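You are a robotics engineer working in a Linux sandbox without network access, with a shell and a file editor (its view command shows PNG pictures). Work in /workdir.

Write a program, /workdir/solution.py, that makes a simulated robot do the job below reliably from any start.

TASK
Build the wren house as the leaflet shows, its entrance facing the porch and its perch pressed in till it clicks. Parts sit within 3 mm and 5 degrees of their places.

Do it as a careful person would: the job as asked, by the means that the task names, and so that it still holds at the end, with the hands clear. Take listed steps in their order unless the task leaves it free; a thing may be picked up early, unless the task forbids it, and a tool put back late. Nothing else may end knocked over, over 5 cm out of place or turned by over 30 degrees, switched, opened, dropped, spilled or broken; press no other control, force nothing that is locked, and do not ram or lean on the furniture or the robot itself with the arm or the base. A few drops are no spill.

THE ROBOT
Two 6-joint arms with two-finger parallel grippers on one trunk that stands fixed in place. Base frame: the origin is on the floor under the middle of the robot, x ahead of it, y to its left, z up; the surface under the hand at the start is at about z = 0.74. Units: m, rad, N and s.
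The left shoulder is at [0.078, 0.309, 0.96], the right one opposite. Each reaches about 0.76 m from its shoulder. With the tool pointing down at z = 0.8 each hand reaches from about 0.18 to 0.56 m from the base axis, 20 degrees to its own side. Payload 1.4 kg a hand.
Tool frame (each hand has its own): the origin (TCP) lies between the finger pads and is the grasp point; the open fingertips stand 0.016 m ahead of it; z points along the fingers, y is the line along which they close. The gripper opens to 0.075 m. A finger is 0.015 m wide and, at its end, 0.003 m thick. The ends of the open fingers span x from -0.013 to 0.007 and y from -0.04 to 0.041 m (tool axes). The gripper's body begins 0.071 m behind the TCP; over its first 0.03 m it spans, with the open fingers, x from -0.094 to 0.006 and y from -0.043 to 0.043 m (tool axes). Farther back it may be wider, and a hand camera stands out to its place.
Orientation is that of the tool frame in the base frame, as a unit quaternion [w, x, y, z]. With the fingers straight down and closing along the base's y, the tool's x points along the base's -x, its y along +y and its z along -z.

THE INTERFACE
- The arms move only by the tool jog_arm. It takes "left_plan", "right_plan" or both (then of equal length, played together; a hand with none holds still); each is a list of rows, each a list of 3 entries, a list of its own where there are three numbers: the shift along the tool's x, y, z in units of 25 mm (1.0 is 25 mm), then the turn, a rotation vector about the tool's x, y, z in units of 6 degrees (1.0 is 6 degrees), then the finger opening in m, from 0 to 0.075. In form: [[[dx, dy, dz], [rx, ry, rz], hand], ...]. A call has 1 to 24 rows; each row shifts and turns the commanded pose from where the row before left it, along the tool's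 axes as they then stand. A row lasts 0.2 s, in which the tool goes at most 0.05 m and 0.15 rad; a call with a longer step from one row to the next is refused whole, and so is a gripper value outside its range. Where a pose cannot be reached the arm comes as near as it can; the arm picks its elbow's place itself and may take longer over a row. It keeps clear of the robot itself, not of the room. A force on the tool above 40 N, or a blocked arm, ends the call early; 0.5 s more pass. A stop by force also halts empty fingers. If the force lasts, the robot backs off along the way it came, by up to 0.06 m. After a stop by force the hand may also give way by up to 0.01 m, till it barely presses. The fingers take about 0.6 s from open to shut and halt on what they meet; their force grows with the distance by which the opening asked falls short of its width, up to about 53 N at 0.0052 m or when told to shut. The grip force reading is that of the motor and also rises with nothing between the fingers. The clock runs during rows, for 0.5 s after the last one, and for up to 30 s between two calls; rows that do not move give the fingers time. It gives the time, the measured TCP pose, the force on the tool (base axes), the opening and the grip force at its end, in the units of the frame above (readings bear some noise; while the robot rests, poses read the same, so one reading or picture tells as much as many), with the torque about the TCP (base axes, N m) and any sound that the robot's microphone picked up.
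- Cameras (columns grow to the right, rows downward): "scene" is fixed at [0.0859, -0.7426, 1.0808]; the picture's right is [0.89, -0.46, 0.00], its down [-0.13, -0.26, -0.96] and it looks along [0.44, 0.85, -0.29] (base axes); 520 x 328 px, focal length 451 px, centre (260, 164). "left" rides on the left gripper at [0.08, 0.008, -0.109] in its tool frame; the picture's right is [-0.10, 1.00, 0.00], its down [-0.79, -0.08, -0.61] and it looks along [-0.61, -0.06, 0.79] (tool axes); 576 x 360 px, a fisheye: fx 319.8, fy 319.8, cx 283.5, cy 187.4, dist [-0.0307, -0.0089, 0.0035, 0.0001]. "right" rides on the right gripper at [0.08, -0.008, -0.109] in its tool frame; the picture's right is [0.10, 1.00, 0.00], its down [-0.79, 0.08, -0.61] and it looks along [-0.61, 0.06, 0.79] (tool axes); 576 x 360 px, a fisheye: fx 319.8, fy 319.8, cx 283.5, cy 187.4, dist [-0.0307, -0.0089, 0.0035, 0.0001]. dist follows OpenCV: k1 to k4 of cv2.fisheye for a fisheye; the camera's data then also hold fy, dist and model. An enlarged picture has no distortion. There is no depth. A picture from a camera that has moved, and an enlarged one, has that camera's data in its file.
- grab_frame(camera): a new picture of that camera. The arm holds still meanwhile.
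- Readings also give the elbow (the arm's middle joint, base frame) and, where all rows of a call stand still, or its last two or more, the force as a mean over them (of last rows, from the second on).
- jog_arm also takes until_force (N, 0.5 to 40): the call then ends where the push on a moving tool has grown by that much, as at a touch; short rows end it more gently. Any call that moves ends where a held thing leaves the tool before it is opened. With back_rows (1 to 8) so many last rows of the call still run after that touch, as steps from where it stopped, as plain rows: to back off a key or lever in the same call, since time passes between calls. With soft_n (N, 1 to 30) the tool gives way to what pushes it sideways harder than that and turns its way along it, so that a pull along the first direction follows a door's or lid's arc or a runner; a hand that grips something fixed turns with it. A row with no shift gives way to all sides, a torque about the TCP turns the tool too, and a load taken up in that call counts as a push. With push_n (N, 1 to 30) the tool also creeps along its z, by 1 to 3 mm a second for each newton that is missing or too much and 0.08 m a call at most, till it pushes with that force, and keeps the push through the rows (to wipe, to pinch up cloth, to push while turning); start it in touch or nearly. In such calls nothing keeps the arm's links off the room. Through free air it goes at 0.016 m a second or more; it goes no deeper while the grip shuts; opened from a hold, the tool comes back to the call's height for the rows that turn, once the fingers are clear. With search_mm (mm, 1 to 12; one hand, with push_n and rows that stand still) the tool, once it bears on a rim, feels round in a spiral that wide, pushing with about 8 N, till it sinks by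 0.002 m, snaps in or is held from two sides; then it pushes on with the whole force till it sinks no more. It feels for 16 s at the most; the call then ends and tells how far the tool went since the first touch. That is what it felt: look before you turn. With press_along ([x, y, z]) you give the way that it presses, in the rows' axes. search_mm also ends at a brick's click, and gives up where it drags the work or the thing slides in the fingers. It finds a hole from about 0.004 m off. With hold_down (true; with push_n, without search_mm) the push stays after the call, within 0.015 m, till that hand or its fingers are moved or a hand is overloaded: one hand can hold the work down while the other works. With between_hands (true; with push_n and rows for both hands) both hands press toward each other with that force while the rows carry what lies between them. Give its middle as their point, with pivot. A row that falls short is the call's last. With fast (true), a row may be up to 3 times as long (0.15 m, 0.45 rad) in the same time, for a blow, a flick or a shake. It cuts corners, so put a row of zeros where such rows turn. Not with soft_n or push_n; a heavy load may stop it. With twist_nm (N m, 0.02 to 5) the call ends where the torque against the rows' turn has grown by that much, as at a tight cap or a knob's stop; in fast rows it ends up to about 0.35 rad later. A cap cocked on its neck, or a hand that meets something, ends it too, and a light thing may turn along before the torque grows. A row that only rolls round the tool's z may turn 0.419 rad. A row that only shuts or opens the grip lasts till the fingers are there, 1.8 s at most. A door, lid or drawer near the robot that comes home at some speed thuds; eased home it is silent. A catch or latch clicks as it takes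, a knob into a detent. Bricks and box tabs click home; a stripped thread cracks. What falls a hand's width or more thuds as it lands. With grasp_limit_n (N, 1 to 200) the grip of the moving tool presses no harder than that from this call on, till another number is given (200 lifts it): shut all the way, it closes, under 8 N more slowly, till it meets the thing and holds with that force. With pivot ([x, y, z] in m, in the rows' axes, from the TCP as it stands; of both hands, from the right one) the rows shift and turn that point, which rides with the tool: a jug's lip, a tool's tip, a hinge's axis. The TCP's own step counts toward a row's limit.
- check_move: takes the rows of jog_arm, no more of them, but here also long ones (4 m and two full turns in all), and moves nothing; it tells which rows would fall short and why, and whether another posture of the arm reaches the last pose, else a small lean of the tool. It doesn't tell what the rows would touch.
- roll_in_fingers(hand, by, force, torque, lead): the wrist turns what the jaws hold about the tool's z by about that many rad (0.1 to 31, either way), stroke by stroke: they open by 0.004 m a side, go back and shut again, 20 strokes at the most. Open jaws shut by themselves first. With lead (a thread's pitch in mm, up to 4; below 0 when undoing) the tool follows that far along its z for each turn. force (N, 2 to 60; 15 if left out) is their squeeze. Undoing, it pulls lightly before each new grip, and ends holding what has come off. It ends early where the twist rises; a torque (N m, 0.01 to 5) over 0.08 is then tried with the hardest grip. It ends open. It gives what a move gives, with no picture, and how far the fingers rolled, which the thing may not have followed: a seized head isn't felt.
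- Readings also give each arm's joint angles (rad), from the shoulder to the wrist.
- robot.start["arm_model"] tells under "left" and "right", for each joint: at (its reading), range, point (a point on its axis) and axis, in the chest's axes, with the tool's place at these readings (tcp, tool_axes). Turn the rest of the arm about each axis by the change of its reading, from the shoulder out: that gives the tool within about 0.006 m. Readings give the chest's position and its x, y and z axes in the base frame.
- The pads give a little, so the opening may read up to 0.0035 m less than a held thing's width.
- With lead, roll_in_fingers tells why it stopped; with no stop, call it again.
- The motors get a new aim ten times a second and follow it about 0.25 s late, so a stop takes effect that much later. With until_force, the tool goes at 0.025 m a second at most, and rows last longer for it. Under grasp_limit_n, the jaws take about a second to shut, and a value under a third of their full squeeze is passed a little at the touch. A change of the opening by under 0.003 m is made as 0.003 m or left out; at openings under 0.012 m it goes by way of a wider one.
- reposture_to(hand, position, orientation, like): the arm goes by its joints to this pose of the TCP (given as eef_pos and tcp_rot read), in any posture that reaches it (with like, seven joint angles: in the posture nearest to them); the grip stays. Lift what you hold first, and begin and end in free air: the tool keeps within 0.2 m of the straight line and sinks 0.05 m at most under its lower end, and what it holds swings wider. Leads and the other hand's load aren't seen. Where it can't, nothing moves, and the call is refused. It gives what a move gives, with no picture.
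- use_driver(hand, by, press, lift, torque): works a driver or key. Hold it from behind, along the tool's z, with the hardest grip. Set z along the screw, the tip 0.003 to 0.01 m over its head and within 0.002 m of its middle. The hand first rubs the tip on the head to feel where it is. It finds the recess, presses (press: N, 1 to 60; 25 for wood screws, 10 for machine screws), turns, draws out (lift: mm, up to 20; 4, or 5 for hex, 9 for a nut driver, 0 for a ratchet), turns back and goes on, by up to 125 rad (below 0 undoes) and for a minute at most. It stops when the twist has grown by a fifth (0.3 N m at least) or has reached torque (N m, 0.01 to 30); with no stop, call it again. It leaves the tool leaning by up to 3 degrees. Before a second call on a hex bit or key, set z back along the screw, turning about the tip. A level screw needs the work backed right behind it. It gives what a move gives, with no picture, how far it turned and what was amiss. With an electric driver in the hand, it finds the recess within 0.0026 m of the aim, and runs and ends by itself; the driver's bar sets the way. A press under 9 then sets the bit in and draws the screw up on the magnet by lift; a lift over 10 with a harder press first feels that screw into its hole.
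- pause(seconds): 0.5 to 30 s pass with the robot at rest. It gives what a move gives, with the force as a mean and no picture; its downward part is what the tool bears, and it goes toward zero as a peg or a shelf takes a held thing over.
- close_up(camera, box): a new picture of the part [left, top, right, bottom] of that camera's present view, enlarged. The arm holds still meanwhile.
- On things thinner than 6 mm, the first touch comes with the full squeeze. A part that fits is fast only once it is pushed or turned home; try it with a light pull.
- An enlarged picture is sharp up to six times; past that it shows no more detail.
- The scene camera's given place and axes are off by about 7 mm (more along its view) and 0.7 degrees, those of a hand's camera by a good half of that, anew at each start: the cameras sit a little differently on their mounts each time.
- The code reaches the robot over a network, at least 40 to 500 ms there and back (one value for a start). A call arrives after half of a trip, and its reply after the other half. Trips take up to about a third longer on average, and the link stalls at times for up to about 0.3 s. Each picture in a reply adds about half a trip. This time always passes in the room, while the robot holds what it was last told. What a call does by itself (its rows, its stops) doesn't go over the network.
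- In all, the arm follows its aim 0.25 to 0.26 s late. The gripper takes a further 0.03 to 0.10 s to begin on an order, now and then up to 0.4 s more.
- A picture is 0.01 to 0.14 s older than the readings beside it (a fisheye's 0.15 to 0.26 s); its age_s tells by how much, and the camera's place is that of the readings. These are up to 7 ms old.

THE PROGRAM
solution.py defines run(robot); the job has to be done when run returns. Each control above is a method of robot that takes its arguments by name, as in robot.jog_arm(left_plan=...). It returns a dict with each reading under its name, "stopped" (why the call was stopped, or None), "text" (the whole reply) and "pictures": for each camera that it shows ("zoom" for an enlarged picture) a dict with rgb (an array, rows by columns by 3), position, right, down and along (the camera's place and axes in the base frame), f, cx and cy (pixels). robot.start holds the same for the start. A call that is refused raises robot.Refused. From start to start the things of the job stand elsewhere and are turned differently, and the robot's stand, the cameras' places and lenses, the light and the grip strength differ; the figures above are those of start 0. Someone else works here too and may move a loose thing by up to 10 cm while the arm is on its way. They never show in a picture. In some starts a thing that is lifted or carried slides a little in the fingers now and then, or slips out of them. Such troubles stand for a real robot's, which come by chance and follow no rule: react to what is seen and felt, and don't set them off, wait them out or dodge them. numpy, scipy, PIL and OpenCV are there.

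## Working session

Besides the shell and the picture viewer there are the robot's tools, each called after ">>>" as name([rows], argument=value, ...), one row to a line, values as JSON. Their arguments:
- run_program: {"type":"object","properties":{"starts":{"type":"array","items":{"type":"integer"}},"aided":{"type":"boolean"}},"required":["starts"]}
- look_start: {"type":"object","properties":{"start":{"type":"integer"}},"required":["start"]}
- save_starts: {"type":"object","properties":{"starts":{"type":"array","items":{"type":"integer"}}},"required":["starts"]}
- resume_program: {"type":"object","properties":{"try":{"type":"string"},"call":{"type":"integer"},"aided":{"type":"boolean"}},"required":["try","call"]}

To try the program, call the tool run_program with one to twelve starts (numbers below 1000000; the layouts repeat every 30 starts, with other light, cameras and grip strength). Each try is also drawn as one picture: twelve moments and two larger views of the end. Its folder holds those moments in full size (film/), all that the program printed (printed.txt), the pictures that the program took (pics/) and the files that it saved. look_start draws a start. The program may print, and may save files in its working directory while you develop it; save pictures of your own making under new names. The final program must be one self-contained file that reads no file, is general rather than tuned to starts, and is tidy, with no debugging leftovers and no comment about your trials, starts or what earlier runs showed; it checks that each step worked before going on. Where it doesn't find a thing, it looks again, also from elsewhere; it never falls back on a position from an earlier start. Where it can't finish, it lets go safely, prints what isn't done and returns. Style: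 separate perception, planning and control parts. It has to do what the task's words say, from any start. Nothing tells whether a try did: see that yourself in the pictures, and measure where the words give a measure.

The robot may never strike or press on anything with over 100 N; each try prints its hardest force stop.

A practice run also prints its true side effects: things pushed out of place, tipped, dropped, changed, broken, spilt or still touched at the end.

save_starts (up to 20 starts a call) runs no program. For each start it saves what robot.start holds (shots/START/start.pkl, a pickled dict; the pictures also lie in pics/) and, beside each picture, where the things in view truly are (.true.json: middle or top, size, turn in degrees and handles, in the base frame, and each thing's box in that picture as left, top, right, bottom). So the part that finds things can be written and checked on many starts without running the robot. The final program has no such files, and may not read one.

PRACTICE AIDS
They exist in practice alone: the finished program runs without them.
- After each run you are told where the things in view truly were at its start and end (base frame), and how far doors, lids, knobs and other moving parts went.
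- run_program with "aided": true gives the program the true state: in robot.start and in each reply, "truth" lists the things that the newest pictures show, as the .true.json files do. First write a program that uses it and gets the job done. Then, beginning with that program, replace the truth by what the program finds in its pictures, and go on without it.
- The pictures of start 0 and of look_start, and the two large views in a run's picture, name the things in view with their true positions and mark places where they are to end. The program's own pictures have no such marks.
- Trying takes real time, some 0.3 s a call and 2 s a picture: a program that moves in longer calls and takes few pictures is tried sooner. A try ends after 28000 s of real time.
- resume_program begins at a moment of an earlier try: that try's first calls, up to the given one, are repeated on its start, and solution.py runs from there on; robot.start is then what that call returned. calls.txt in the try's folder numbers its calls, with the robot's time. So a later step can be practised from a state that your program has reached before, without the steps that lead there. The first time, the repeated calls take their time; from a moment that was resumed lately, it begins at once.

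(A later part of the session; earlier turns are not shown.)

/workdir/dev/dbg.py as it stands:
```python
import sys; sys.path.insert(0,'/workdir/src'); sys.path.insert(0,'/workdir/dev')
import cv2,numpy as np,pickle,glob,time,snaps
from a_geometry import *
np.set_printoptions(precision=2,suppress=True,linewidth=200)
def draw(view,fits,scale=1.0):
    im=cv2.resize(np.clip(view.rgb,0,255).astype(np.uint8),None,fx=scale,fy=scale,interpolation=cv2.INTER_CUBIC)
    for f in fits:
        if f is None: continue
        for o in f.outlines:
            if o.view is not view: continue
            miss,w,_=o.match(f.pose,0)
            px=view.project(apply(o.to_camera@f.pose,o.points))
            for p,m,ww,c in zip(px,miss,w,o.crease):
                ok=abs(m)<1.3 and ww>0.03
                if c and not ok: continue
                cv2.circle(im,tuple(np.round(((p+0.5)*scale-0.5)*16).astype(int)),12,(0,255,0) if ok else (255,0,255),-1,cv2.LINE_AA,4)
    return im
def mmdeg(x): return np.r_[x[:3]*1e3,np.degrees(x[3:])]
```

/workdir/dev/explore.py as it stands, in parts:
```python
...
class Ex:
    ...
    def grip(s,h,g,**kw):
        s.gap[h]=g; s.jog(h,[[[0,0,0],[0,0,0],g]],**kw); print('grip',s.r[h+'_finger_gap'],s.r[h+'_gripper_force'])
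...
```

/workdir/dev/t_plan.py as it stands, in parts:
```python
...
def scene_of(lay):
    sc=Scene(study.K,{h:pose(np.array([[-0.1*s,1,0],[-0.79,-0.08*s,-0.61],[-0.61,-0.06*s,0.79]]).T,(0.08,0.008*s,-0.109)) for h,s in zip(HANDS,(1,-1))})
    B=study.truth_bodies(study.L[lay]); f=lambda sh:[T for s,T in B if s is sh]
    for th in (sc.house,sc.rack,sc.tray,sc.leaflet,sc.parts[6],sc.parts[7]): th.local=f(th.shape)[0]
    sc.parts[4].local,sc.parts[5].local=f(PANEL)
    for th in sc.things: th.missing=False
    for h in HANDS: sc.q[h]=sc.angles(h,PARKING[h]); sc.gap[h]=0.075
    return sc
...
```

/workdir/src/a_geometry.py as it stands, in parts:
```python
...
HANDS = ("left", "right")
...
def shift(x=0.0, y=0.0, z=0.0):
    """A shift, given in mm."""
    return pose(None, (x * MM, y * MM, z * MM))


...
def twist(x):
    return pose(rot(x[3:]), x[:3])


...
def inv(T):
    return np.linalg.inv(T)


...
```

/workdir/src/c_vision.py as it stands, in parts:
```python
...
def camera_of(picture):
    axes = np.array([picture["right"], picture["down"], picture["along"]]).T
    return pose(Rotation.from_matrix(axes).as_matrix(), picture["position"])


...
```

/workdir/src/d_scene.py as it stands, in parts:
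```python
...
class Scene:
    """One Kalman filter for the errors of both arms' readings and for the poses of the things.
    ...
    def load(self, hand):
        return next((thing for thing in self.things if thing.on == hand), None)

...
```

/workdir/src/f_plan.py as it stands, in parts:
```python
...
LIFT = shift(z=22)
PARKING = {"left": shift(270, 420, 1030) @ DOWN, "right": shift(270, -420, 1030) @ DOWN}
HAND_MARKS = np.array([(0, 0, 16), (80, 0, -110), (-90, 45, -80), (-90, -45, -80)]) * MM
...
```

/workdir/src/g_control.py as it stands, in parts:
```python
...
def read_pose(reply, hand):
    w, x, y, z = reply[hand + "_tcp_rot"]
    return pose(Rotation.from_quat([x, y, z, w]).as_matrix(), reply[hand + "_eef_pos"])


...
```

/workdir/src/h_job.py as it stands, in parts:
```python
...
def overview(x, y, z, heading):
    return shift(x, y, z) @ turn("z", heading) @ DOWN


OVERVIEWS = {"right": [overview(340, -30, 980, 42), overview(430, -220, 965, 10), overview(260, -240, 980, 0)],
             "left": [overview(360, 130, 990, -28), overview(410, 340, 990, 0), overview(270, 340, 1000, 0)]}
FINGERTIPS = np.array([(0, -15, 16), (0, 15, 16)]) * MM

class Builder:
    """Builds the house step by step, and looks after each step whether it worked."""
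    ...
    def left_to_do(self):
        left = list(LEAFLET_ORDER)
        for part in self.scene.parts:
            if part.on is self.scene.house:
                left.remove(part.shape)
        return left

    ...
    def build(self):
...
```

```bash
cd /workdir/src; python - <<'E'
s=open('h_job.py').read()
a=s.index("OVERVIEWS ="); b=s.index("FINGERTIPS =")
s=s[:a]+'''OVERVIEWS = {"right": [overview(330, -40, 955, 42), overview(415, -220, 960, 10), overview(235, -240, 980, 0)],
             "left": [overview(345, 130, 980, -28), overview(395, 340, 980, 0), overview(250, 340, 995, 0)]}
'''+s[b:]
open('h_job.py','w').write(s)
s=open('f_plan.py').read()
s=s.replace('shift(270, 420, 1030)','shift(245, 410, 1005)').replace('shift(270, -420, 1030)','shift(245, -410, 1005)')
open('f_plan.py','w').write(s)
E
cd ../dev; cat > mock.py <<'E'
"""Kinematic stand-in for the robot, to shake out slips in the program's logic (no vision, no contact)."""
from dbg import *
import h_job; from h_job import *
import study,t_plan
class Mock:
    class Refused(Exception): pass
    def __init__(s,lay):
        s.start=pickle.load(open(f'/workdir/shots/{lay}/start.pkl','rb')); s.T={h:read_pose(s.start,h) for h in HANDS}; s.gap={h:0.075 for h in HANDS}; s.t=0; s.calls=0; s.pics=0
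        s.X={h:inv(s.T[h])@camera_of(s.start['pictures'][h]) for h in HANDS}; s.width=0.01; s.nudges=0
    def jog_arm(s,left_plan=None,right_plan=None,**k):
        for h,p in zip(HANDS,(left_plan,right_plan)):
            for d,w,g in p or []:
                assert len(p)<=24 and np.linalg.norm(d)<=2 and np.linalg.norm(w)*np.radians(6)<=0.15 and 0<=g<=0.075,(d,w,g)
                s.T[h]=s.T[h]@twist(np.r_[np.array(d)*0.025,np.array(w)*np.radians(6)]); s.gap[h]=g if g else (s.width if s.who==h else 0)
        s.t+=0.2*len(left_plan or right_plan)+0.8; s.calls+=1; s.nudges+=bool(left_plan and right_plan)
        r=dict(text='click' if s.nudges==3 else '',stopped=None,time=s.t)
        for h in HANDS:
            x,y,z,w=Rotation.from_matrix(s.T[h][:3,:3]).as_quat(); r.update({h+'_tcp_rot':[w,x,y,z],h+'_eef_pos':s.T[h][:3,3].tolist(),h+'_finger_gap':s.gap[h],h+'_force':[0,0,0]})
        return r
    def grab_frame(s,camera):
        C=s.T[camera]@s.X[camera]; p=dict(s.start['pictures'][camera],right=C[:3,0],down=C[:3,1],along=C[:3,2],position=C[:3,3]); s.pics+=1
        return dict(pictures={camera:p,'zoom':p})
    def close_up(s,camera,box): return s.grab_frame(camera)
def stock(self,views):
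    for a,b in zip(self.things,t_plan.scene_of(LAY).things): a.missing=False; self.covariance[a.rows,a.rows]=1e-6; a.local=b.local
Scene.take_stock=stock; Scene.find_fingers=lambda s,v:True; Scene.sight=lambda s,*a,**k:True
take=Builder.take
def take2(self,thing,grip): self.control.robot.width=grip.width; self.control.robot.who=grip.hand; return take(self,thing,grip)
Builder.take=take2
for LAY in [int(a) for a in sys.argv[1:]]:
    m=Mock(LAY); t0=time.time(); b=Builder(m); b.build(); print(LAY,'left',[s.name for s in b.left_to_do()],'sim %.0f calls %d pics %d cpu %.0f'%(m.t,m.calls,m.pics,time.time()-t0),flush=True)
E
python mock.py 1 13 28
```

```text
Traceback (most recent call last):
  File "/workdir/dev/mock.py", line 31, in <module>
    m=Mock(LAY); t0=time.time(); b=Builder(m); b.build(); print(LAY,'left',[s.name for s in b.left_to_do()],'sim %.0f calls %d pics %d cpu %.0f'%(m.t,m.calls,m.pics,time.time()-t0),flush=True)
                                               ~~~~~~~^^
  File "/workdir/src/h_job.py", line 273, in build
    self.step()
    ~~~~~~~~~^^
  File "/workdir/src/h_job.py", line 264, in step
    self.lay_floor()
    ~~~~~~~~~~~~~~^^
  File "/workdir/src/h_job.py", line 145, in lay_floor
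    self.control.move(grip.hand, *(shift(z=0.5) @ path @ inv(house.local))[::-3][::-1], step=0.02)
    ~~~~~~~~~~~~~~~~~^^^^^^^^^^^^^^^^^^^^^^^^^^^^^^^^^^^^^^^^^^^^^^^^^^^^^^^^^^^^^^^^^^^^^^^^^^^^^
  File "/workdir/src/g_control.py", line 88, in move
    return self._play({hand: self.line(hand, tools, step)}, **options)
           ~~~~~~~~~~^^^^^^^^^^^^^^^^^^^^^^^^^^^^^^^^^^^^^^^^^^^^^^^^^
  File "/workdir/src/g_control.py", line 46, in _play
    self._note(self.robot.jog_arm(**{key: rows[first:first + 24] for key, rows in plans.items()}, **options))
               ~~~~~~~~~~~~~~~~~~^^^^^^^^^^^^^^^^^^^^^^^^^^^^^^^^^^^^^^^^^^^^^^^^^^^^^^^^^^^^^^^^^^^^^^^^^^^
  File "/workdir/dev/mock.py", line 13, in jog_arm
    assert len(p)<=24 and np.linalg.norm(d)<=2 and np.linalg.norm(w)*np.radians(6)<=0.15 and 0<=g<=0.075,(d,w,g)
           ^^^^^^^^^^^^^^^^^^^^^^^^^^^^^^^^^^^^^^^^^^^^^^^^^^^^^^^^^^^^^^^^^^^^^^^^^^^^^^^^^^^^^^^^^^^^^
AssertionError: ([-0.02122409255351343, 0.23186532513527702, 0.000394211709746628], [7.155930968049618e-05, -0.000158063854432192, 1.6110996978408285], 0.0)
```

```bash
cd /workdir; wc -l src/*; ls dev; ls runs | tail -20
```

```text
      0 src/__pycache__
    110 src/a_geometry.py
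    246 src/b_parts.py
      6 src/build.py
    309 src/c_vision.py
    319 src/d_scene.py
    200 src/e_reach.py
    380 src/f_plan.py
    130 src/g_control.py
    283 src/h_job.py
   1983 total
KEEP
__pycache__
allplan.sh
calib.py
calib2.py
dbg.py
draw.py
explore.py
fing.py
fing2.py
hooks.py
kerr.py
kerr2.py
kin.py
layouts.pkl
mock.py
parts0.py
shapes.py
snaps.py
study.py
t1.py
t_lag.py
t_p2.py
t_plan.py
t_survey.py
t_survey2.py
t_survey3.py
vis.py
010_start8
011_start1
012_start30
012_start32
012_start33
012_start35
012_start39
012_start40
012_start47
012_start49
012_start52
012_start56
012_start57
012_start58
013_start60
013_start61
013_start62
014_start61
014_start73
014_start88wc: src/__pycache__: Is a directory
```

```bash
cd /workdir/src; cat a_geometry.py b_parts.py
```

```text
from itertools import permutations

import cv2
import numpy as np
from scipy.ndimage import gaussian_filter1d
from scipy.sparse.csgraph import dijkstra
from scipy.spatial import ConvexHull
from scipy.spatial.distance import cdist
from scipy.spatial.transform import Rotation

# ======================================================================================================================
# Geometry. Poses are 4 x 4 matrices in metres; a twist is a shift followed by a rotation vector.
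# ======================================================================================================================

MM = 0.001
HANDS = ("left", "right")
OTHER = {"left": "right", "right": "left"}
SAME = np.eye(4)


def unit(v):
    v = np.asarray(v, float)
    return v / np.linalg.norm(v, axis=-1, keepdims=True)


def pose(R=None, p=None):
    T = np.eye(4)
    if R is not None:
        T[:3, :3] = R
    if p is not None:
        T[:3, 3] = p
    return T


def shift(x=0.0, y=0.0, z=0.0):
    """A shift, given in mm."""
    return pose(None, (x * MM, y * MM, z * MM))


def turn(axis, degrees):
    return pose(spin("xyz".index(axis), np.radians(degrees)))


def spin(axis, angles):
    """Rotation matrices about the axis 0, 1 or 2, for an angle or an array of them."""
    c, s = np.cos(angles), np.sin(angles)
    i, j = (axis + 1) % 3, (axis + 2) % 3
    R = np.zeros(np.shape(angles) + (3, 3))
    R[..., axis, axis], R[..., i, i], R[..., j, j], R[..., j, i], R[..., i, j] = 1, c, c, s, -s
    return R


def rot(v):
    """The rotation matrix of a rotation vector."""
    angle = float(np.sqrt(v[0] * v[0] + v[1] * v[1] + v[2] * v[2]))
    if angle < 1e-12:
        return np.eye(3)
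    x, y, z = v[0] / angle, v[1] / angle, v[2] / angle
    K = np.array([[0, -z, y], [z, 0, -x], [-y, x, 0]])
    return np.eye(3) + np.sin(angle) * K + (1 - np.cos(angle)) * K @ K


def rotvec(R):
    w = np.array([R[2, 1] - R[1, 2], R[0, 2] - R[2, 0], R[1, 0] - R[0, 1]]) / 2
    s, c = np.linalg.norm(w), (R[0, 0] + R[1, 1] + R[2, 2] - 1) / 2
    if c < -0.95:
        return Rotation.from_matrix(R[:3, :3]).as_rotvec()
    return w if s < 1e-9 else w * np.arctan2(s, c) / s


def twist(x):
    return pose(rot(x[3:]), x[:3])


def twist_of(T):
    return np.r_[T[:3, 3], rotvec(T)]


def inv(T):
    return np.linalg.inv(T)


def apply(T, points):
    return np.asarray(points, float) @ np.swapaxes(T[..., :3, :3], -1, -2) + (T[:3, 3] if T.ndim == 2 else T[..., None, :3, 3])


def apart(A, B):
    """How many mm and degrees lie between two poses."""
    x = twist_of(inv(A) @ B)
    return np.linalg.norm(x[:3]) / MM, np.degrees(np.linalg.norm(x[3:]))


def between(A, B, count):
    """So many poses along the straight way from A to B, the last of them B."""
    x = twist_of(inv(A) @ B)
    return np.array([A @ twist(x * k / count) for k in range(1, count + 1)])


def doubt(mm, degrees):
    """The covariance of a pose that is known to so many mm and degrees (one figure, or one for each axis)."""
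    return np.diag(np.r_[np.broadcast_to(mm, 3) * MM, np.radians(np.broadcast_to(degrees, 3))] ** 2.0)


def carry_over(T):
    """The matrix that turns a small twist of a frame into the twist of the frame at T in it."""
    R, p = T[:3, :3].T, T[:3, 3]
    return np.block([[R, R @ np.cross(np.eye(3), p).T], [np.zeros((3, 3)), R]])


DOWN = turn("y", 180)
from a_geometry import *

# ======================================================================================================================
# Models of the kit and of the hand, drawn in mm
# ======================================================================================================================

COLOURS = ["orange", "red", "cream", "teal", "wood", "grey"]
SHARP, SMOOTH, RIM = 0, 1, 2


def rect(x0, x1, y0, y1):
    return [(x0, y0), (x1, y0), (x1, y1), (x0, y1)]


class Shape:
    """A thing as convex solids, which hide and collide, and as points along its edges, which are seen."""

    def __init__(self, name, colour):
        self.name, self.main_colour = name, colour
        self.solids, self.corners, self._rows = [], [], []

    def solid(self, points):
        points = np.asarray(points, float) * MM
        self.solids.append(np.unique(np.round(ConvexHull(points).equations, 6), axis=0))
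        self.corners.append(points)

    def box(self, x0, x1, y0, y1, z0, z1):
        self.solid([(x, y, z) for x, y in rect(x0, x1, y0, y1) for z in (z0, z1)])
        return self

    def edge(self, a, b, n1, n2, colour=None, kind=SHARP, spacing=3.0):
        """The edge from a to b between the faces with the normals n1 and n2."""
        a, b = np.asarray(a, float), np.asarray(b, float)
        length = np.linalg.norm(b - a)
        count = max(1, round(length / spacing))
        for s in (np.arange(count) + 0.5) / count:
            self._rows.append(np.r_[(a + s * (b - a)) * MM, (b - a) / length, n1, n2, kind,
                                    COLOURS.index(colour or self.main_colour)])

    def prism(self, outline, lo, hi, axes, colour=None, skip=(), spacing=3.0):
        """outline runs anticlockwise in axes[0:2] and is drawn out along axes[2]. Faces in skip get no edges."""
        order = ["xyz".index(c) for c in axes]

        def at(u, v, w):
            p = np.zeros(3)
            p[order] = u, v, w
            return p

        self.solid([at(u, v, w) for u, v in outline for w in (lo, hi)])
        sides = list(zip(outline, outline[1:] + outline[:1]))
        normals = [unit(at(b[1] - a[1], a[0] - b[0], 0)) for a, b in sides]
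        for i, (a, b) in enumerate(sides):
            following = (i + 1) % len(sides)
            for name, w, sign in (("lo", lo, -1), ("hi", hi, 1)):
                if i not in skip and name not in skip:
                    self.edge(at(*a, w), at(*b, w), normals[i], at(0, 0, sign), colour, spacing=spacing)
            if i not in skip and following not in skip:
                self.edge(at(*b, lo), at(*b, hi), normals[i], normals[following], colour, spacing=0.4 * spacing)
        return self

    def rod(self, start, axis, profile, colour=None, spacing=1.5, sides=16):
        """A convex body of revolution; profile lists (distance along the axis, radius)."""
        axis = unit(axis)
        u = unit(np.cross(axis, [0, 1, 0] if abs(axis[1]) < 0.7 else [1, 0, 0]))
        v = np.cross(axis, u)

        def radial(k):
            return np.cos(2 * np.pi * k / sides) * u + np.sin(2 * np.pi * k / sides) * v

        def at(i, k):
            return np.asarray(start, float) + profile[i][0] * axis + profile[i][1] * radial(k)

        def face(i, k):
            if i < 0 or i >= len(profile) - 1:
                return -axis if i < 0 else axis
            (s0, r0), (s1, r1) = profile[i], profile[i + 1]
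            return unit((s1 - s0) * radial(k + 0.5) + (r0 - r1) * axis)

        self.solid([at(i, k) for i in range(len(profile)) for k in range(0, sides, 2)])
        for k in range(sides):
            for i in range(len(profile)):
                self.edge(at(i, k), at(i, k + 1), face(i - 1, k), face(i, k), colour, SMOOTH, spacing)
                if i + 1 < len(profile):
                    self.edge(at(i, k), at(i + 1, k), face(i, k - 1), face(i, k), colour, SMOOTH, spacing)
        return self

    def opening(self, loop, normal, spacing=2.0):
        """The rim of a slot in the face with this normal."""
        loop = np.asarray(loop, float)
        for a, b in zip(loop, np.roll(loop, -1, axis=0)):
            wall = unit(np.cross(normal, b - a))
            self.edge(a, b, normal, wall * np.sign(wall @ (loop.mean(0) - a)), None, RIM, spacing)

    def hole(self, centre, normal, radius, sides=16):
        u = unit(np.cross(normal, [1, 0, 0]))
        a = 2 * np.pi * np.arange(sides)[:, None] / sides
        ring = np.cos(a) * u + np.sin(a) * np.cross(normal, u)
        self.opening(centre + radius / np.cos(np.pi / sides) * ring, normal, 3.0)

    def done(self):
        rows = np.array(self._rows).reshape(-1, 14)
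        self.points, self.along, self.n1, self.n2 = (rows[:, i:i + 3] for i in (0, 3, 6, 9))
        self.kind, self.colour = rows[:, 12].astype(int), rows[:, 13].astype(int)
        every = np.vstack(self.corners)
        self.lo, self.hi = every.min(0), every.max(0)
        self.middle = (self.lo + self.hi) / 2
        self.radius = np.linalg.norm(every - self.middle, axis=1).max()
        self.skin = self.points[np.unique(np.round(self.points / (9 * MM)), axis=0, return_index=True)[1]]
        return self


SLOPE = 35.0
SLOPE_PEG = np.array([36.0, 95 + 19 * np.tan(np.radians(SLOPE))])
RIDGE = 95 + 43 * np.tan(np.radians(SLOPE))
TAB = 14.0
PERCH_HEIGHT = 36.0


def floor_shape():
    """The origin is on top, amid the four slots; the porch lies toward -y."""
    shape = Shape("floor", "orange").prism(rect(-75, 75, -100, 70), -18, 0, "xyz")
    for side in (-50, 50):
        shape.opening([(x, side + y, 0) for x, y in rect(-28.5, 28.5, -5.5, 5.5)], (0, 0, 1))
        shape.opening([(side + x, y, 0) for x, y in rect(-5.5, 5.5, -20.5, 20.5)], (0, 0, 1))
    return shape.done()


def add_tab(shape, half):
    shape.prism([(1.5 - half, -TAB), (half - 1.5, -TAB), (half, 1.5 - TAB), (half, 0), (-half, 0), (-half, 1.5 - TAB)],
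                -5, 5, "xzy", "wood", skip=(3,))


def gable_shape(entrance):
    """The origin is amid the lower edge; the entrance's ring faces -y."""
    shape = Shape("entrance gable" if entrance else "plain gable", "red")
    shape.prism([(-55, 0), (55, 0), (55, 95), (12, RIDGE), (-12, RIDGE), (-55, 95)], -5, 5, "xzy")
    add_tab(shape, 28)
    shape.rod((0, 0, RIDGE), (0, 0, 1), [(0, 3), (13, 3), (14, 2)], "wood")
    for side in (-1, 1):
        normal = (side * np.sin(np.radians(SLOPE)), 0, np.cos(np.radians(SLOPE)))
        shape.rod((side * SLOPE_PEG[0], 0, SLOPE_PEG[1]), normal, [(0, 3), (11, 3), (12, 2)], "wood")
    if entrance:
        shape.hole(np.array([0, -5, PERCH_HEIGHT]), (0, -1, 0), 3.7)
        shape.solid([(21 * np.cos(a), y, 75 + 21 * np.sin(a)) for a in np.arange(8) * np.pi / 4 for y in (-7, -5)])
    return shape.done()


def wall_shape():
    shape = Shape("wall", "cream").prism(rect(-44, 44, 0, 91), -5, 5, "xzy")
    add_tab(shape, 20)
    return shape.done()


def panel_shape():
    """The origin is amid the underside; +x runs up the roof."""
    shape = Shape("roof panel", "teal").prism(rect(-39, 39, -76, 76), 0, 8, "xyz")
    shape.prism(rect(-39, 21, -7, 7), 8, 20, "xyz", skip=("lo",), spacing=2)
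    for y in (-50, 50):
        shape.hole(np.array([11, y, 8]), (0, 0, 1), 3.8)
    return shape.done()


def beam_shape():
    shape = Shape("ridge beam", "orange").prism(rect(-23, 23, -80, 80), 10, 18, "xyz")
    shape.prism(rect(-9.5, 9.5, -79.5, 79.5), 0, 10, "xyz", skip=("hi",))
    for y in (-50, 50):
        shape.hole(np.array([0, y, 18]), (0, 0, 1), 3.85)
    return shape.done()


def perch_shape():
    """The origin is at the shoulder; the thin tip points along +x."""
    shape = Shape("perch", "wood").rod((0, 0, 0), (1, 0, 0), [(-36, 4.8), (-35.5, 5.6), (-34.3, 6), (0, 6)], spacing=1.0)
    return shape.rod((0, 0, 0), (1, 0, 0), [(0, 3.6), (7.5, 3.6), (9, 2.4)], spacing=0.7).done()


# A finger, from its tip to its root: z, the x of its back edge, and its thickness. Its front edge is at x = 6.
FINGER = np.array([(16, -5, 2.5), (12, -8.5, 3.1), (-8, -26.5, 6.6), (-14, -32, 7.9), (-25, -42, 12.3),
                   (-38, -61, 17.5), (-52, -82, 24.5), (-62, -95, 24.5)])


def hand_shape(gap):
    """The hand as its own camera sees it, in the tool's frame."""
    shape = Shape("hand", "grey").box(-94, 8, -50, 50, -101, -60)
    for side in (-1, 1):
        def at(x, thickness, z):
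            return x, side * (gap / MM / 2 + thickness), z

        shape.solid([at(x, t, z) for z, back, thick in FINGER for x in (back, 6) for t in (0, thick)])
        shape.edge(at(6, 2.92, 13), at(5.97, 6.64, -8), (1, 0, 0), (0, side, 3), spacing=1)
        shape.edge(at(6.46, 7.88, -14), at(6.85, 17.49, -38), (1, 0, 0), (0, side, 3), spacing=1)
        shape.edge(at(6, 0.7, 15.7), at(6, 1.9, 15.7), (1, 0, 0), (0, 0, 1), spacing=0.15)
    return shape.done()


FLOOR, PLAIN, ENTRANCE, WALL = floor_shape(), gable_shape(False), gable_shape(True), wall_shape()
PANEL, BEAM, PERCH = panel_shape(), beam_shape(), perch_shape()
BLOCK = Shape("perch block", "wood").prism(rect(-20, 20, -20, 20), 0, 14, "xyz", spacing=2).done()
TRAY = Shape("tray", "grey").prism(rect(-120, 120, -145, 145), -1, 0, "xyz", spacing=6).box(-125, 125, -150, 150, -9, -1).done()
BORDER = Shape("tray's border", "wood").box(-127, 127, 143, 152, -9, 0).box(-127, 127, -152, -143, -9, 0)
BORDER.box(118, 127, -152, 152, -9, 0).box(-127, -118, -152, 152, -9, 0).done()
RACK = Shape("rack", "wood").prism(rect(-60, 60, -130, 130), -16, 0, "xyz", spacing=8).box(-100, 100, -150, 150, -25, -16).done()
LEAFLET = Shape("leaflet", "grey").prism([(0, 0), (3, 0), (155, 264), (152, 265)], -210, 210, "yzx", spacing=10).done()
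STAND = Shape("stand", "grey").box(-80, 160, -490, 490, 835, 892).box(-70, 15, -45, 45, 890, 1600).done()

BENCH, TRAY_TOP = 740.0, 749.0
FURNITURE = [(STAND, SAME), (Shape("bench", "grey").box(100, 1200, -1000, 1000, 600, BENCH).done(), SAME)]

# Where the boards stand in the rack, and the perch's block on the tray
RACK_SLOTS = [(WALL, shift(0, -105)), (WALL, shift(0, -35)), (ENTRANCE, shift(0, 40)), (PLAIN, shift(0, 110))]
BLOCK_SPOT = shift(80, -105)

# How things lie on a level surface at z = 0; the first is the usual one
RESTS = {FLOOR: [shift(z=18)], PANEL: [SAME], BEAM: [SAME], PERCH: [shift(z=6), shift(z=14) @ turn("y", 90)],
         RACK: [shift(z=25)], TRAY: [shift(z=9)], LEAFLET: [SAME]}
RESTS.update({board: [SAME, shift(z=5) @ turn("x", 90), shift(z=5) @ turn("x", -90)] for board in (PLAIN, ENTRANCE, WALL)})

# Where the parts go, in the floor's frame
PLACES = {
    PLAIN: [shift(0, 50, 0)],
    WALL: [shift(x, 0, 0) @ turn("z", 90) for x in (-50, 50)],
    ENTRANCE: [shift(0, -50, 0)],
    PANEL: [turn("z", a) @ shift(-SLOPE_PEG[0], 0, SLOPE_PEG[1]) @ turn("y", -SLOPE) @ shift(-11) for a in (0, 180)],
    BEAM: [shift(0, 0, RIDGE)],
    PERCH: [shift(0, -55, PERCH_HEIGHT) @ turn("z", 90)],
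}
LEAFLET_ORDER = [PLAIN, WALL, WALL, ENTRANCE, PANEL, PANEL, BEAM, PERCH]

# The turns after which a part looks and fits as before
HALF_TURN = np.array([SAME, turn("z", 180)])
LIKE_TURNS = {FLOOR: SAME[None], PLAIN: HALF_TURN, ENTRANCE: SAME[None], WALL: HALF_TURN, PANEL: SAME[None],
              BEAM: HALF_TURN, PERCH: np.array([turn("x", a) for a in range(0, 360, 15)])}

# The way in which a part goes into its place, in its own frame; how many mm of it are guided; the points that lead
WAYS = {PLAIN: ((0, 0, -1), TAB, [(-28, 0, -TAB), (28, 0, -TAB)]), WALL: ((0, 0, -1), TAB, [(-20, 0, -TAB), (20, 0, -TAB)]),
        PANEL: ((0, 0, -1), 12.0, [(11, -50, 0), (11, 50, 0)]), BEAM: ((0, 0, -1), 14.0, [(0, -50, 0), (0, 50, 0)]),
        PERCH: ((1, 0, 0), 9.0, [(9, 0, 0)])}
WAYS[ENTRANCE] = WAYS[PLAIN]

# Boards that go in close beside others come down this much nearer to the porch
ASIDE = {WALL: shift(y=-9), ENTRANCE: shift(y=-9)}


def drawn_out(shape, mm):
    """The pose of a part that is drawn so many mm out of its place, in the frame of that place."""
    return shift(*-mm * np.array(WAYS[shape][0]))
```

```bash
cd /workdir/src; cat c_vision.py
```

```text
from b_parts import *

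# ======================================================================================================================
# Perception: finding the models in pictures
# ======================================================================================================================

# Colours, as lines with a width in the plane (log R/G, log B/G), once the bench top has been balanced to BENCH_HUE
BENCH_HUE = np.array([-0.17, -0.19])
HUES = {"orange": ((0.45, -0.36), (0.74, -0.80), 0.085), "red": ((0.80, -0.07), (1.40, -0.30), 0.13),
        "cream": ((0.03, -0.17), (0.14, -0.33), 0.06), "teal": ((-0.50, -0.02), (-1.30, -0.05), 0.10),
        "wood": ((0.22, -0.36), (0.50, -0.78), 0.065), "grey": ((0.0, 0.03), (0.15, -0.11), 0.06)}


def hue_of(rgb):
    logs = np.log(rgb + 6.0)
    return logs[..., [0, 2]] - logs[..., 1:2]


def colour_cast(pictures):
    """How far the colour of the green bench top lies off its usual one in these pictures."""
    rgb = np.vstack([cv2.blur(p["rgb"].astype(np.float32), (3, 3))[::2, ::2].reshape(-1, 3) for p in pictures])
    hue = hue_of(rgb[rgb.max(1) > 45])
    a, b = hue.T
    green = (a < -0.03) & (a > -0.45) & (a + b < -0.24) & (a + b > -0.48)
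    return np.median(hue[green], axis=0) - BENCH_HUE if green.sum() > 500 else np.zeros(2)


def camera_of(picture):
    axes = np.array([picture["right"], picture["down"], picture["along"]]).T
    return pose(Rotation.from_matrix(axes).as_matrix(), picture["position"])


class View:
    """One picture of a hand's camera, taken at the joint angles q with the fingers gap apart.

    camera and tool are the poses of these two in the base frame, as far as they are known.
    """

    def __init__(self, picture, cast, hand, q, gap):
        self.rgb = picture["rgb"].astype(np.float32)
        self.size = np.array(self.rgb.shape[1::-1])
        self.f = np.array([picture["f"], picture.get("fy", picture["f"])], float)
        self.dist = picture["dist"] if picture.get("model") == "fisheye" else None
        self.centre = np.array([picture["cx"], picture["cy"]], float) - 0.5
        self.hue = hue_of(cv2.GaussianBlur(self.rgb, (0, 0), 0.8)) - np.float32(cast)
        self.hand, self.q, self.fingers = hand, q, hand_shape(gap)
        self.camera, self.tool, self._maps = SAME, None, {}

    def own_hand(self):
        return [] if self.tool is None else [(self.fingers, self.tool)]

    def _bend(self, angle):
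        k, a2 = self.dist, angle * angle
        return angle * (1 + a2 * (k[0] + a2 * (k[1] + a2 * (k[2] + a2 * k[3]))))

    def project(self, P):
        """The pixels of points given in the camera's frame."""
        if self.dist is None:
            return P[..., :2] / np.maximum(P[..., 2:], 1e-3) * self.f + self.centre
        r = np.hypot(P[..., 0], P[..., 1]) + 1e-9
        return P[..., :2] * (self._bend(np.minimum(np.arctan2(r, P[..., 2]), 1.5)) / r)[..., None] * self.f + self.centre

    def rays(self, pixels):
        m = (np.asarray(pixels, float) - self.centre) / self.f
        if self.dist is None:
            return unit(np.c_[m, np.ones(len(m))])
        r = np.linalg.norm(m, axis=1, keepdims=True) + 1e-12
        angle = r.copy()
        for _ in range(6):
            angle += r - self._bend(angle)
        return np.c_[m / r * np.sin(angle), np.cos(angle)]

    def inside(self, pixels, margin=3):
        return ((pixels > margin) & (pixels < self.size - 1 - margin)).all(-1)

    def likeness(self, colour):
        """For each pixel, from 0 to 1, how well it has that colour."""
        if colour not in self._maps:
            a, b, width = HUES[colour]
            d = np.subtract(b, a, dtype=np.float32)
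            u, v = self.hue[..., 0] - np.float32(a[0]), self.hue[..., 1] - np.float32(a[1])
            s = np.clip((u * d[0] + v * d[1]) / (d @ d), 0, 1)
            self._maps[colour] = np.exp(-((u - s * d[0]) ** 2 + (v - s * d[1]) ** 2) / np.float32(2 * width ** 2))
        return self._maps[colour]

    def covered(self, bodies):
        """A picture that is 1 where these bodies, a list of (shape, pose), appear."""
        mask = np.zeros(self.rgb.shape[:2], np.float32)
        for shape, T in bodies:
            for corners in shape.corners:
                P = apply(inv(self.camera) @ T, corners)
                if P[:, 2].min() > 0.005:
                    pixels = np.clip(self.project(P), -5000, 5000).astype(np.int32)
                    cv2.fillConvexPoly(mask, cv2.convexHull(pixels), 1)
        return mask


def sample(image, pixels):
    return cv2.remap(image, pixels.astype(np.float32), None, cv2.INTER_LINEAR, borderMode=cv2.BORDER_REPLICATE)


def hidden(P, bodies, slack=0.0008):
    """Which of the points P lie behind one of the bodies, all in the camera's frame."""
    reach = np.linalg.norm(P, axis=1)
    rays = P / reach[:, None]
    out = np.zeros(len(P), bool)
    for shape, T in bodies:
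        middle = apply(T, shape.middle)
        near = np.flatnonzero(~out & (middle @ middle - (rays @ middle) ** 2 < shape.radius ** 2))
        if not len(near):
            continue
        eye, local = -T[:3, 3] @ T[:3, :3], rays[near] @ T[:3, :3]
        for planes in shape.solids:
            rate = local @ planes[:, :3].T
            rate[np.abs(rate) < 1e-9] = 1e-9
            t = -(planes[:, :3] @ eye + planes[:, 3]) / rate
            enter = np.where(rate < 0, t, 0.0).max(1)
            leave = np.minimum(np.where(rate > 0, t, np.inf).min(1), reach[near])
            out[near[leave - enter > slack]] = True
    return out


def placed(group, T):
    return [(shape, T @ S) for shape, S in group]


class Outline:
    """The edge points of a group, a list of (shape, pose), that a view should show when the group stands at T."""

    def __init__(self, view, group, T, others=(), whole=False):
        self.view, self.to_camera = view, inv(view.camera)
        T = self.to_camera @ T
        bodies, rows = placed(group, T), []
        for (shape, S), (_, W) in zip(group, bodies):
            sight = unit(-W[:3, 3] @ W[:3, :3] - shape.points)
            f1, f2 = (shape.n1 * sight).sum(1), (shape.n2 * sight).sum(1)
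            front, back = np.maximum(f1, f2), np.minimum(f1, f2)
            crease = (shape.kind == SHARP) & (back > 0)
            keep = np.where(shape.kind == RIM, f1 > 0.25, (front > 0) & ((back <= 0) | (crease & (back > 0.1))))
            outward = np.where(shape.kind[:, None] == RIM, shape.n2, shape.n1 + shape.n2)
            rows.append(np.c_[apply(S, shape.points), shape.along @ S[:3, :3].T, outward @ S[:3, :3].T,
                              shape.kind, crease, shape.colour][keep])
        rows = np.vstack(rows)
        P = apply(T, rows[:, :3])
        keep = (P[:, 2] > 0.02) & (whole | view.inside(view.project(P)))
        keep[keep] = ~hidden(P[keep], bodies + placed([*others, *([] if whole else view.own_hand())], self.to_camera))
        rays = unit(P) @ T[:3, :3]
        across = np.cross(rays, rows[:, 3:6])
        keep &= np.linalg.norm(across, axis=1) > 0.2
        rows, P, across = rows[keep], P[keep], unit(across[keep])
        self.points, self.pixels = rows[:, :3], view.project(P)
        self.across = across * np.where((across * rows[:, 6:9]).sum(1) < 0, -1, 1)[:, None]
        step, out = (view.project(P + 1e-4 * v @ T[:3, :3].T) - self.pixels for v in (rows[:, 3:6], self.across))
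        normal = unit(step[:, ::-1] * [1, -1] + 1e-12)
        self.normal = normal * np.where((out * normal).sum(1) < 0, -1, 1)[:, None]
        self.per_mm = view.f[0] * MM / np.linalg.norm(P, axis=1)
        self.rim, self.crease, self.colour = rows[:, 9] == RIM, rows[:, 10] > 0, rows[:, 11].astype(int)

    def __len__(self):
        return len(self.points)

    def likeness(self, pixels, rows=slice(None)):
        """How well the pixels, a row of them for each point, have that point's colour."""
        out = np.zeros(pixels.shape[:2], np.float32)
        for colour in np.unique(self.colour[rows]):
            mine = self.colour[rows] == colour
            out[mine] = sample(self.view.likeness(COLOURS[colour]), pixels[mine])
        return out

    def silhouette(self, count):
        """The indices of about so many points on the outer contour."""
        rows = np.flatnonzero(~self.crease & ~self.rim)
        return rows[::max(1, len(rows) // count)]

    def find_edges(self, reach):
        """Finds, across each point, the three likeliest edges: their offsets in pixels and their merits."""
        pad = 7
        s = np.arange(-2 * reach - pad, 2 * reach + pad + 1) * 0.5
        line = self.pixels[:, None] + s[None, :, None] * self.normal[:, None]
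        side = self.normal[:, None, ::-1] * [1, -1]
        rgb = sum(sample(self.view.rgb, line + k * side) for k in (-1.0, 0.0, 1.0)) / 3
        slope = np.linalg.norm(gaussian_filter1d(rgb, 1.4, axis=1, order=1), axis=2) * 2
        strength = slope / (gaussian_filter1d(rgb.max(2), 6, axis=1) + 25)
        like = self.likeness(line)
        inner = np.maximum(np.roll(like, 4, 1), np.roll(like, 7, 1))
        outer = np.minimum(np.roll(like, -4, 1), np.roll(like, -7, 1))
        fits = np.where(self.crease[:, None], 0.6 * np.minimum(inner, outer),
                        inner * np.where(self.rim[:, None], 1.0, 1 - 0.75 * outer))
        merit = fits * strength / (strength + 0.04) * (strength > 0.012)
        before, after = np.roll(slope, 1, 1), np.roll(slope, -1, 1)
        merit[(slope < before) | (slope <= after) | ~self.view.inside(line, 1)] = 0
        merit[:, :pad] = merit[:, -pad:] = 0
        offsets = s + 0.25 * (before - after) / np.minimum(before - 2 * slope + after, -1e-6)
        best = np.argsort(-merit, axis=1)[:, :3]
        self.merit = np.take_along_axis(merit, best, 1)
        self.offsets = np.where(self.merit > 0.02, np.take_along_axis(offsets, best, 1), 1e3)

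    def match(self, T, scale):
        """Misses against the best edges, in units of their scatter; their weights; their slopes by a twist of T."""
        T = self.to_camera @ T
        P = apply(T, self.points)
        pixels = self.view.project(P)
        scatter = np.maximum(scale, np.hypot(0.9, 0.3 * self.per_mm))[:, None]
        slopes = np.stack([((self.view.project(P + 1e-5 * axis) - pixels) * self.normal).sum(1) / 1e-5
                           for axis in T[:3, :3].T], 1) / scatter
        misses = (self.offsets - ((pixels - self.pixels) * self.normal).sum(1)[:, None]) / scatter
        weights = self.merit / (1 + misses ** 2) ** 2
        pick = np.argmax(weights, 1)[:, None]
        return (np.take_along_axis(misses, pick, 1)[:, 0], np.take_along_axis(weights, pick, 1)[:, 0],
                np.c_[slopes, np.cross(self.points, slopes)])


class Fit:
    """The pose near a guess at which the edges of a group lie best on those in the views.

    share is the part of its visible contour that was found, and count the number of points; information and pull
    are the curvature and the slope of the evidence there, by a twist of the pose.
    """

    TRUST = 0.4

    def __init__(self, views, group, guess, covariance, others=(), reach=14, prior=None):
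        prior, stiffness = guess if prior is None else prior, np.linalg.inv(covariance)
        self.pose, self.outlines, self.count, self.share = guess, [], 0, 0.0
        for reach in [r for r in (24, 14, 7) if r <= reach] + [4, 3]:
            self.outlines = [o for o in (Outline(view, group, self.pose, others) for view in views) if len(o)]
            if not self.outlines:
                return
            for outline in self.outlines:
                outline.find_edges(reach)
            for scale in np.geomspace(0.7, 0.3, 4) * reach:
                self._weigh(scale)
                strain = stiffness @ twist_of(inv(prior) @ self.pose)
                self.pose = self.pose @ twist(np.linalg.solve(self.information + stiffness, self.pull - strain))
        miss, weight = self._weigh(0)
        found = (np.abs(miss) < 1.3) & (weight > 0.03)
        contour = np.concatenate([~o.crease for o in self.outlines])
        self.count, self.share = int(found[contour].sum()), float(found[contour].sum() / max(1, contour.sum()))

    def _weigh(self, scale):
        miss, weight, J = (np.concatenate(x) for x in zip(*(o.match(self.pose, scale) for o in self.outlines)))
        JW = J.T * weight * self.TRUST
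        self.information, self.pull = JW @ J, JW @ miss
        return miss, weight

    @property
    def merit(self):
        """Grows with the points found and falls with those missed."""
        return self.count * (1 - 1.5 * (1 / max(self.share, 0.01) - 1))


def align_by_colour(view, group, T, degrees):
    """Turns a group about the camera, by up to so many degrees, till its contour has its colour just inside."""
    outline = Outline(view, group, T)
    rows = outline.silhouette(250)
    rays = unit(apply(outline.to_camera @ T, outline.points[rows]))
    middle = unit(rays.mean(0))
    u = unit(np.cross(middle, [0, 1, 0]))
    grid = np.radians(np.linspace(-degrees, degrees, 29))
    turns = np.array([a * u + b * np.cross(middle, u) for a in grid for b in grid])
    pixels = view.project(rays[:, None] + np.cross(turns[None], rays[:, None]))
    depth = (grid[1] - grid[0]) * view.f[0] * outline.normal[rows, None]
    score = sum(outline.likeness(pixels - k * depth, rows) - outline.likeness(pixels + k * depth, rows) for k in (0.8, 1.6))
    score = (score * view.inside(pixels)).mean(0) - 0.1 * (turns ** 2).sum(1) / grid[-1] ** 2
    return view.camera @ pose(rot(turns[np.argmax(score)])) @ outline.to_camera @ T


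def coloured_spots(view, colour, height, step, known):
    """The cells of a level grid at that height which the view shows in this colour, but for the known bodies."""
    mask = (view.likeness(colour) > 0.45) & (view.covered(known + view.own_hand()) == 0)
    rows, columns = np.nonzero(cv2.erode(mask.astype(np.uint8), np.ones((3, 3))))
    rays = view.rays(np.c_[columns, rows]) @ view.camera[:3, :3].T
    reach = (height - view.camera[2, 3]) / np.minimum(rays[:, 2], -1e-6)
    spots = (view.camera[:3, 3] + reach[:, None] * rays)[(reach > 0) & (reach < 0.62)]
    spots = spots[(spots[:, 0] > 0.13) & (spots[:, 0] < 0.9) & (np.abs(spots[:, 1]) < 0.7), :2]
    return np.unique(np.round(spots / step), axis=0) * step


def guess_poses(views, group, rest, spots, headings, step, count, known):
    """The likeliest poses of a group that lies as rest does, with rest's origin at one of the spots.

    A pose is judged by the colours just inside and just outside of its contour, but where the known bodies are.
    """
    open_parts = [1 - view.covered(known + view.own_hand()) for view in views]
    tiles = np.floor(spots / max(0.13, 12 * step))
    rated = []
    for tile in np.unique(tiles, axis=0):
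        mine = np.c_[spots, np.zeros(len(spots))][(tiles == tile).all(1)]
        middle = mine.mean(0)
        for heading in headings:
            T = pose(None, middle) @ turn("z", heading) @ rest
            score = np.zeros(len(mine))
            for view, open_part in zip(views, open_parts):
                outline = Outline(view, group, T, whole=True)
                rows = outline.silhouette(45)
                if len(rows) < 10:
                    continue
                moves = (mine - middle) @ outline.to_camera[:3, :3].T
                inner, outer = (view.project(apply(outline.to_camera @ T, outline.points[rows] + k * step *
                                                   outline.across[rows])[:, None] + moves) for k in (-1.1, 1.1))
                seen = view.inside(inner) * view.inside(outer) * sample(open_part, inner) * sample(open_part, outer)
                score += (seen * (outline.likeness(inner, rows) - outline.likeness(outer, rows) - 0.25)).mean(0)
            rated += [(score[k], pose(None, mine[k] - middle) @ T) for k in np.argsort(-score)[:2]]
    best = []
    for score, T in sorted(rated, key=lambda row: -row[0]):
        if score > 0.06 and len(best) < count and all(max(apart(T, other)[0] * MM / step / 3, apart(T, other)[1] / 25) > 1
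                                                      for other in best):
            best.append(T)
    return best
```

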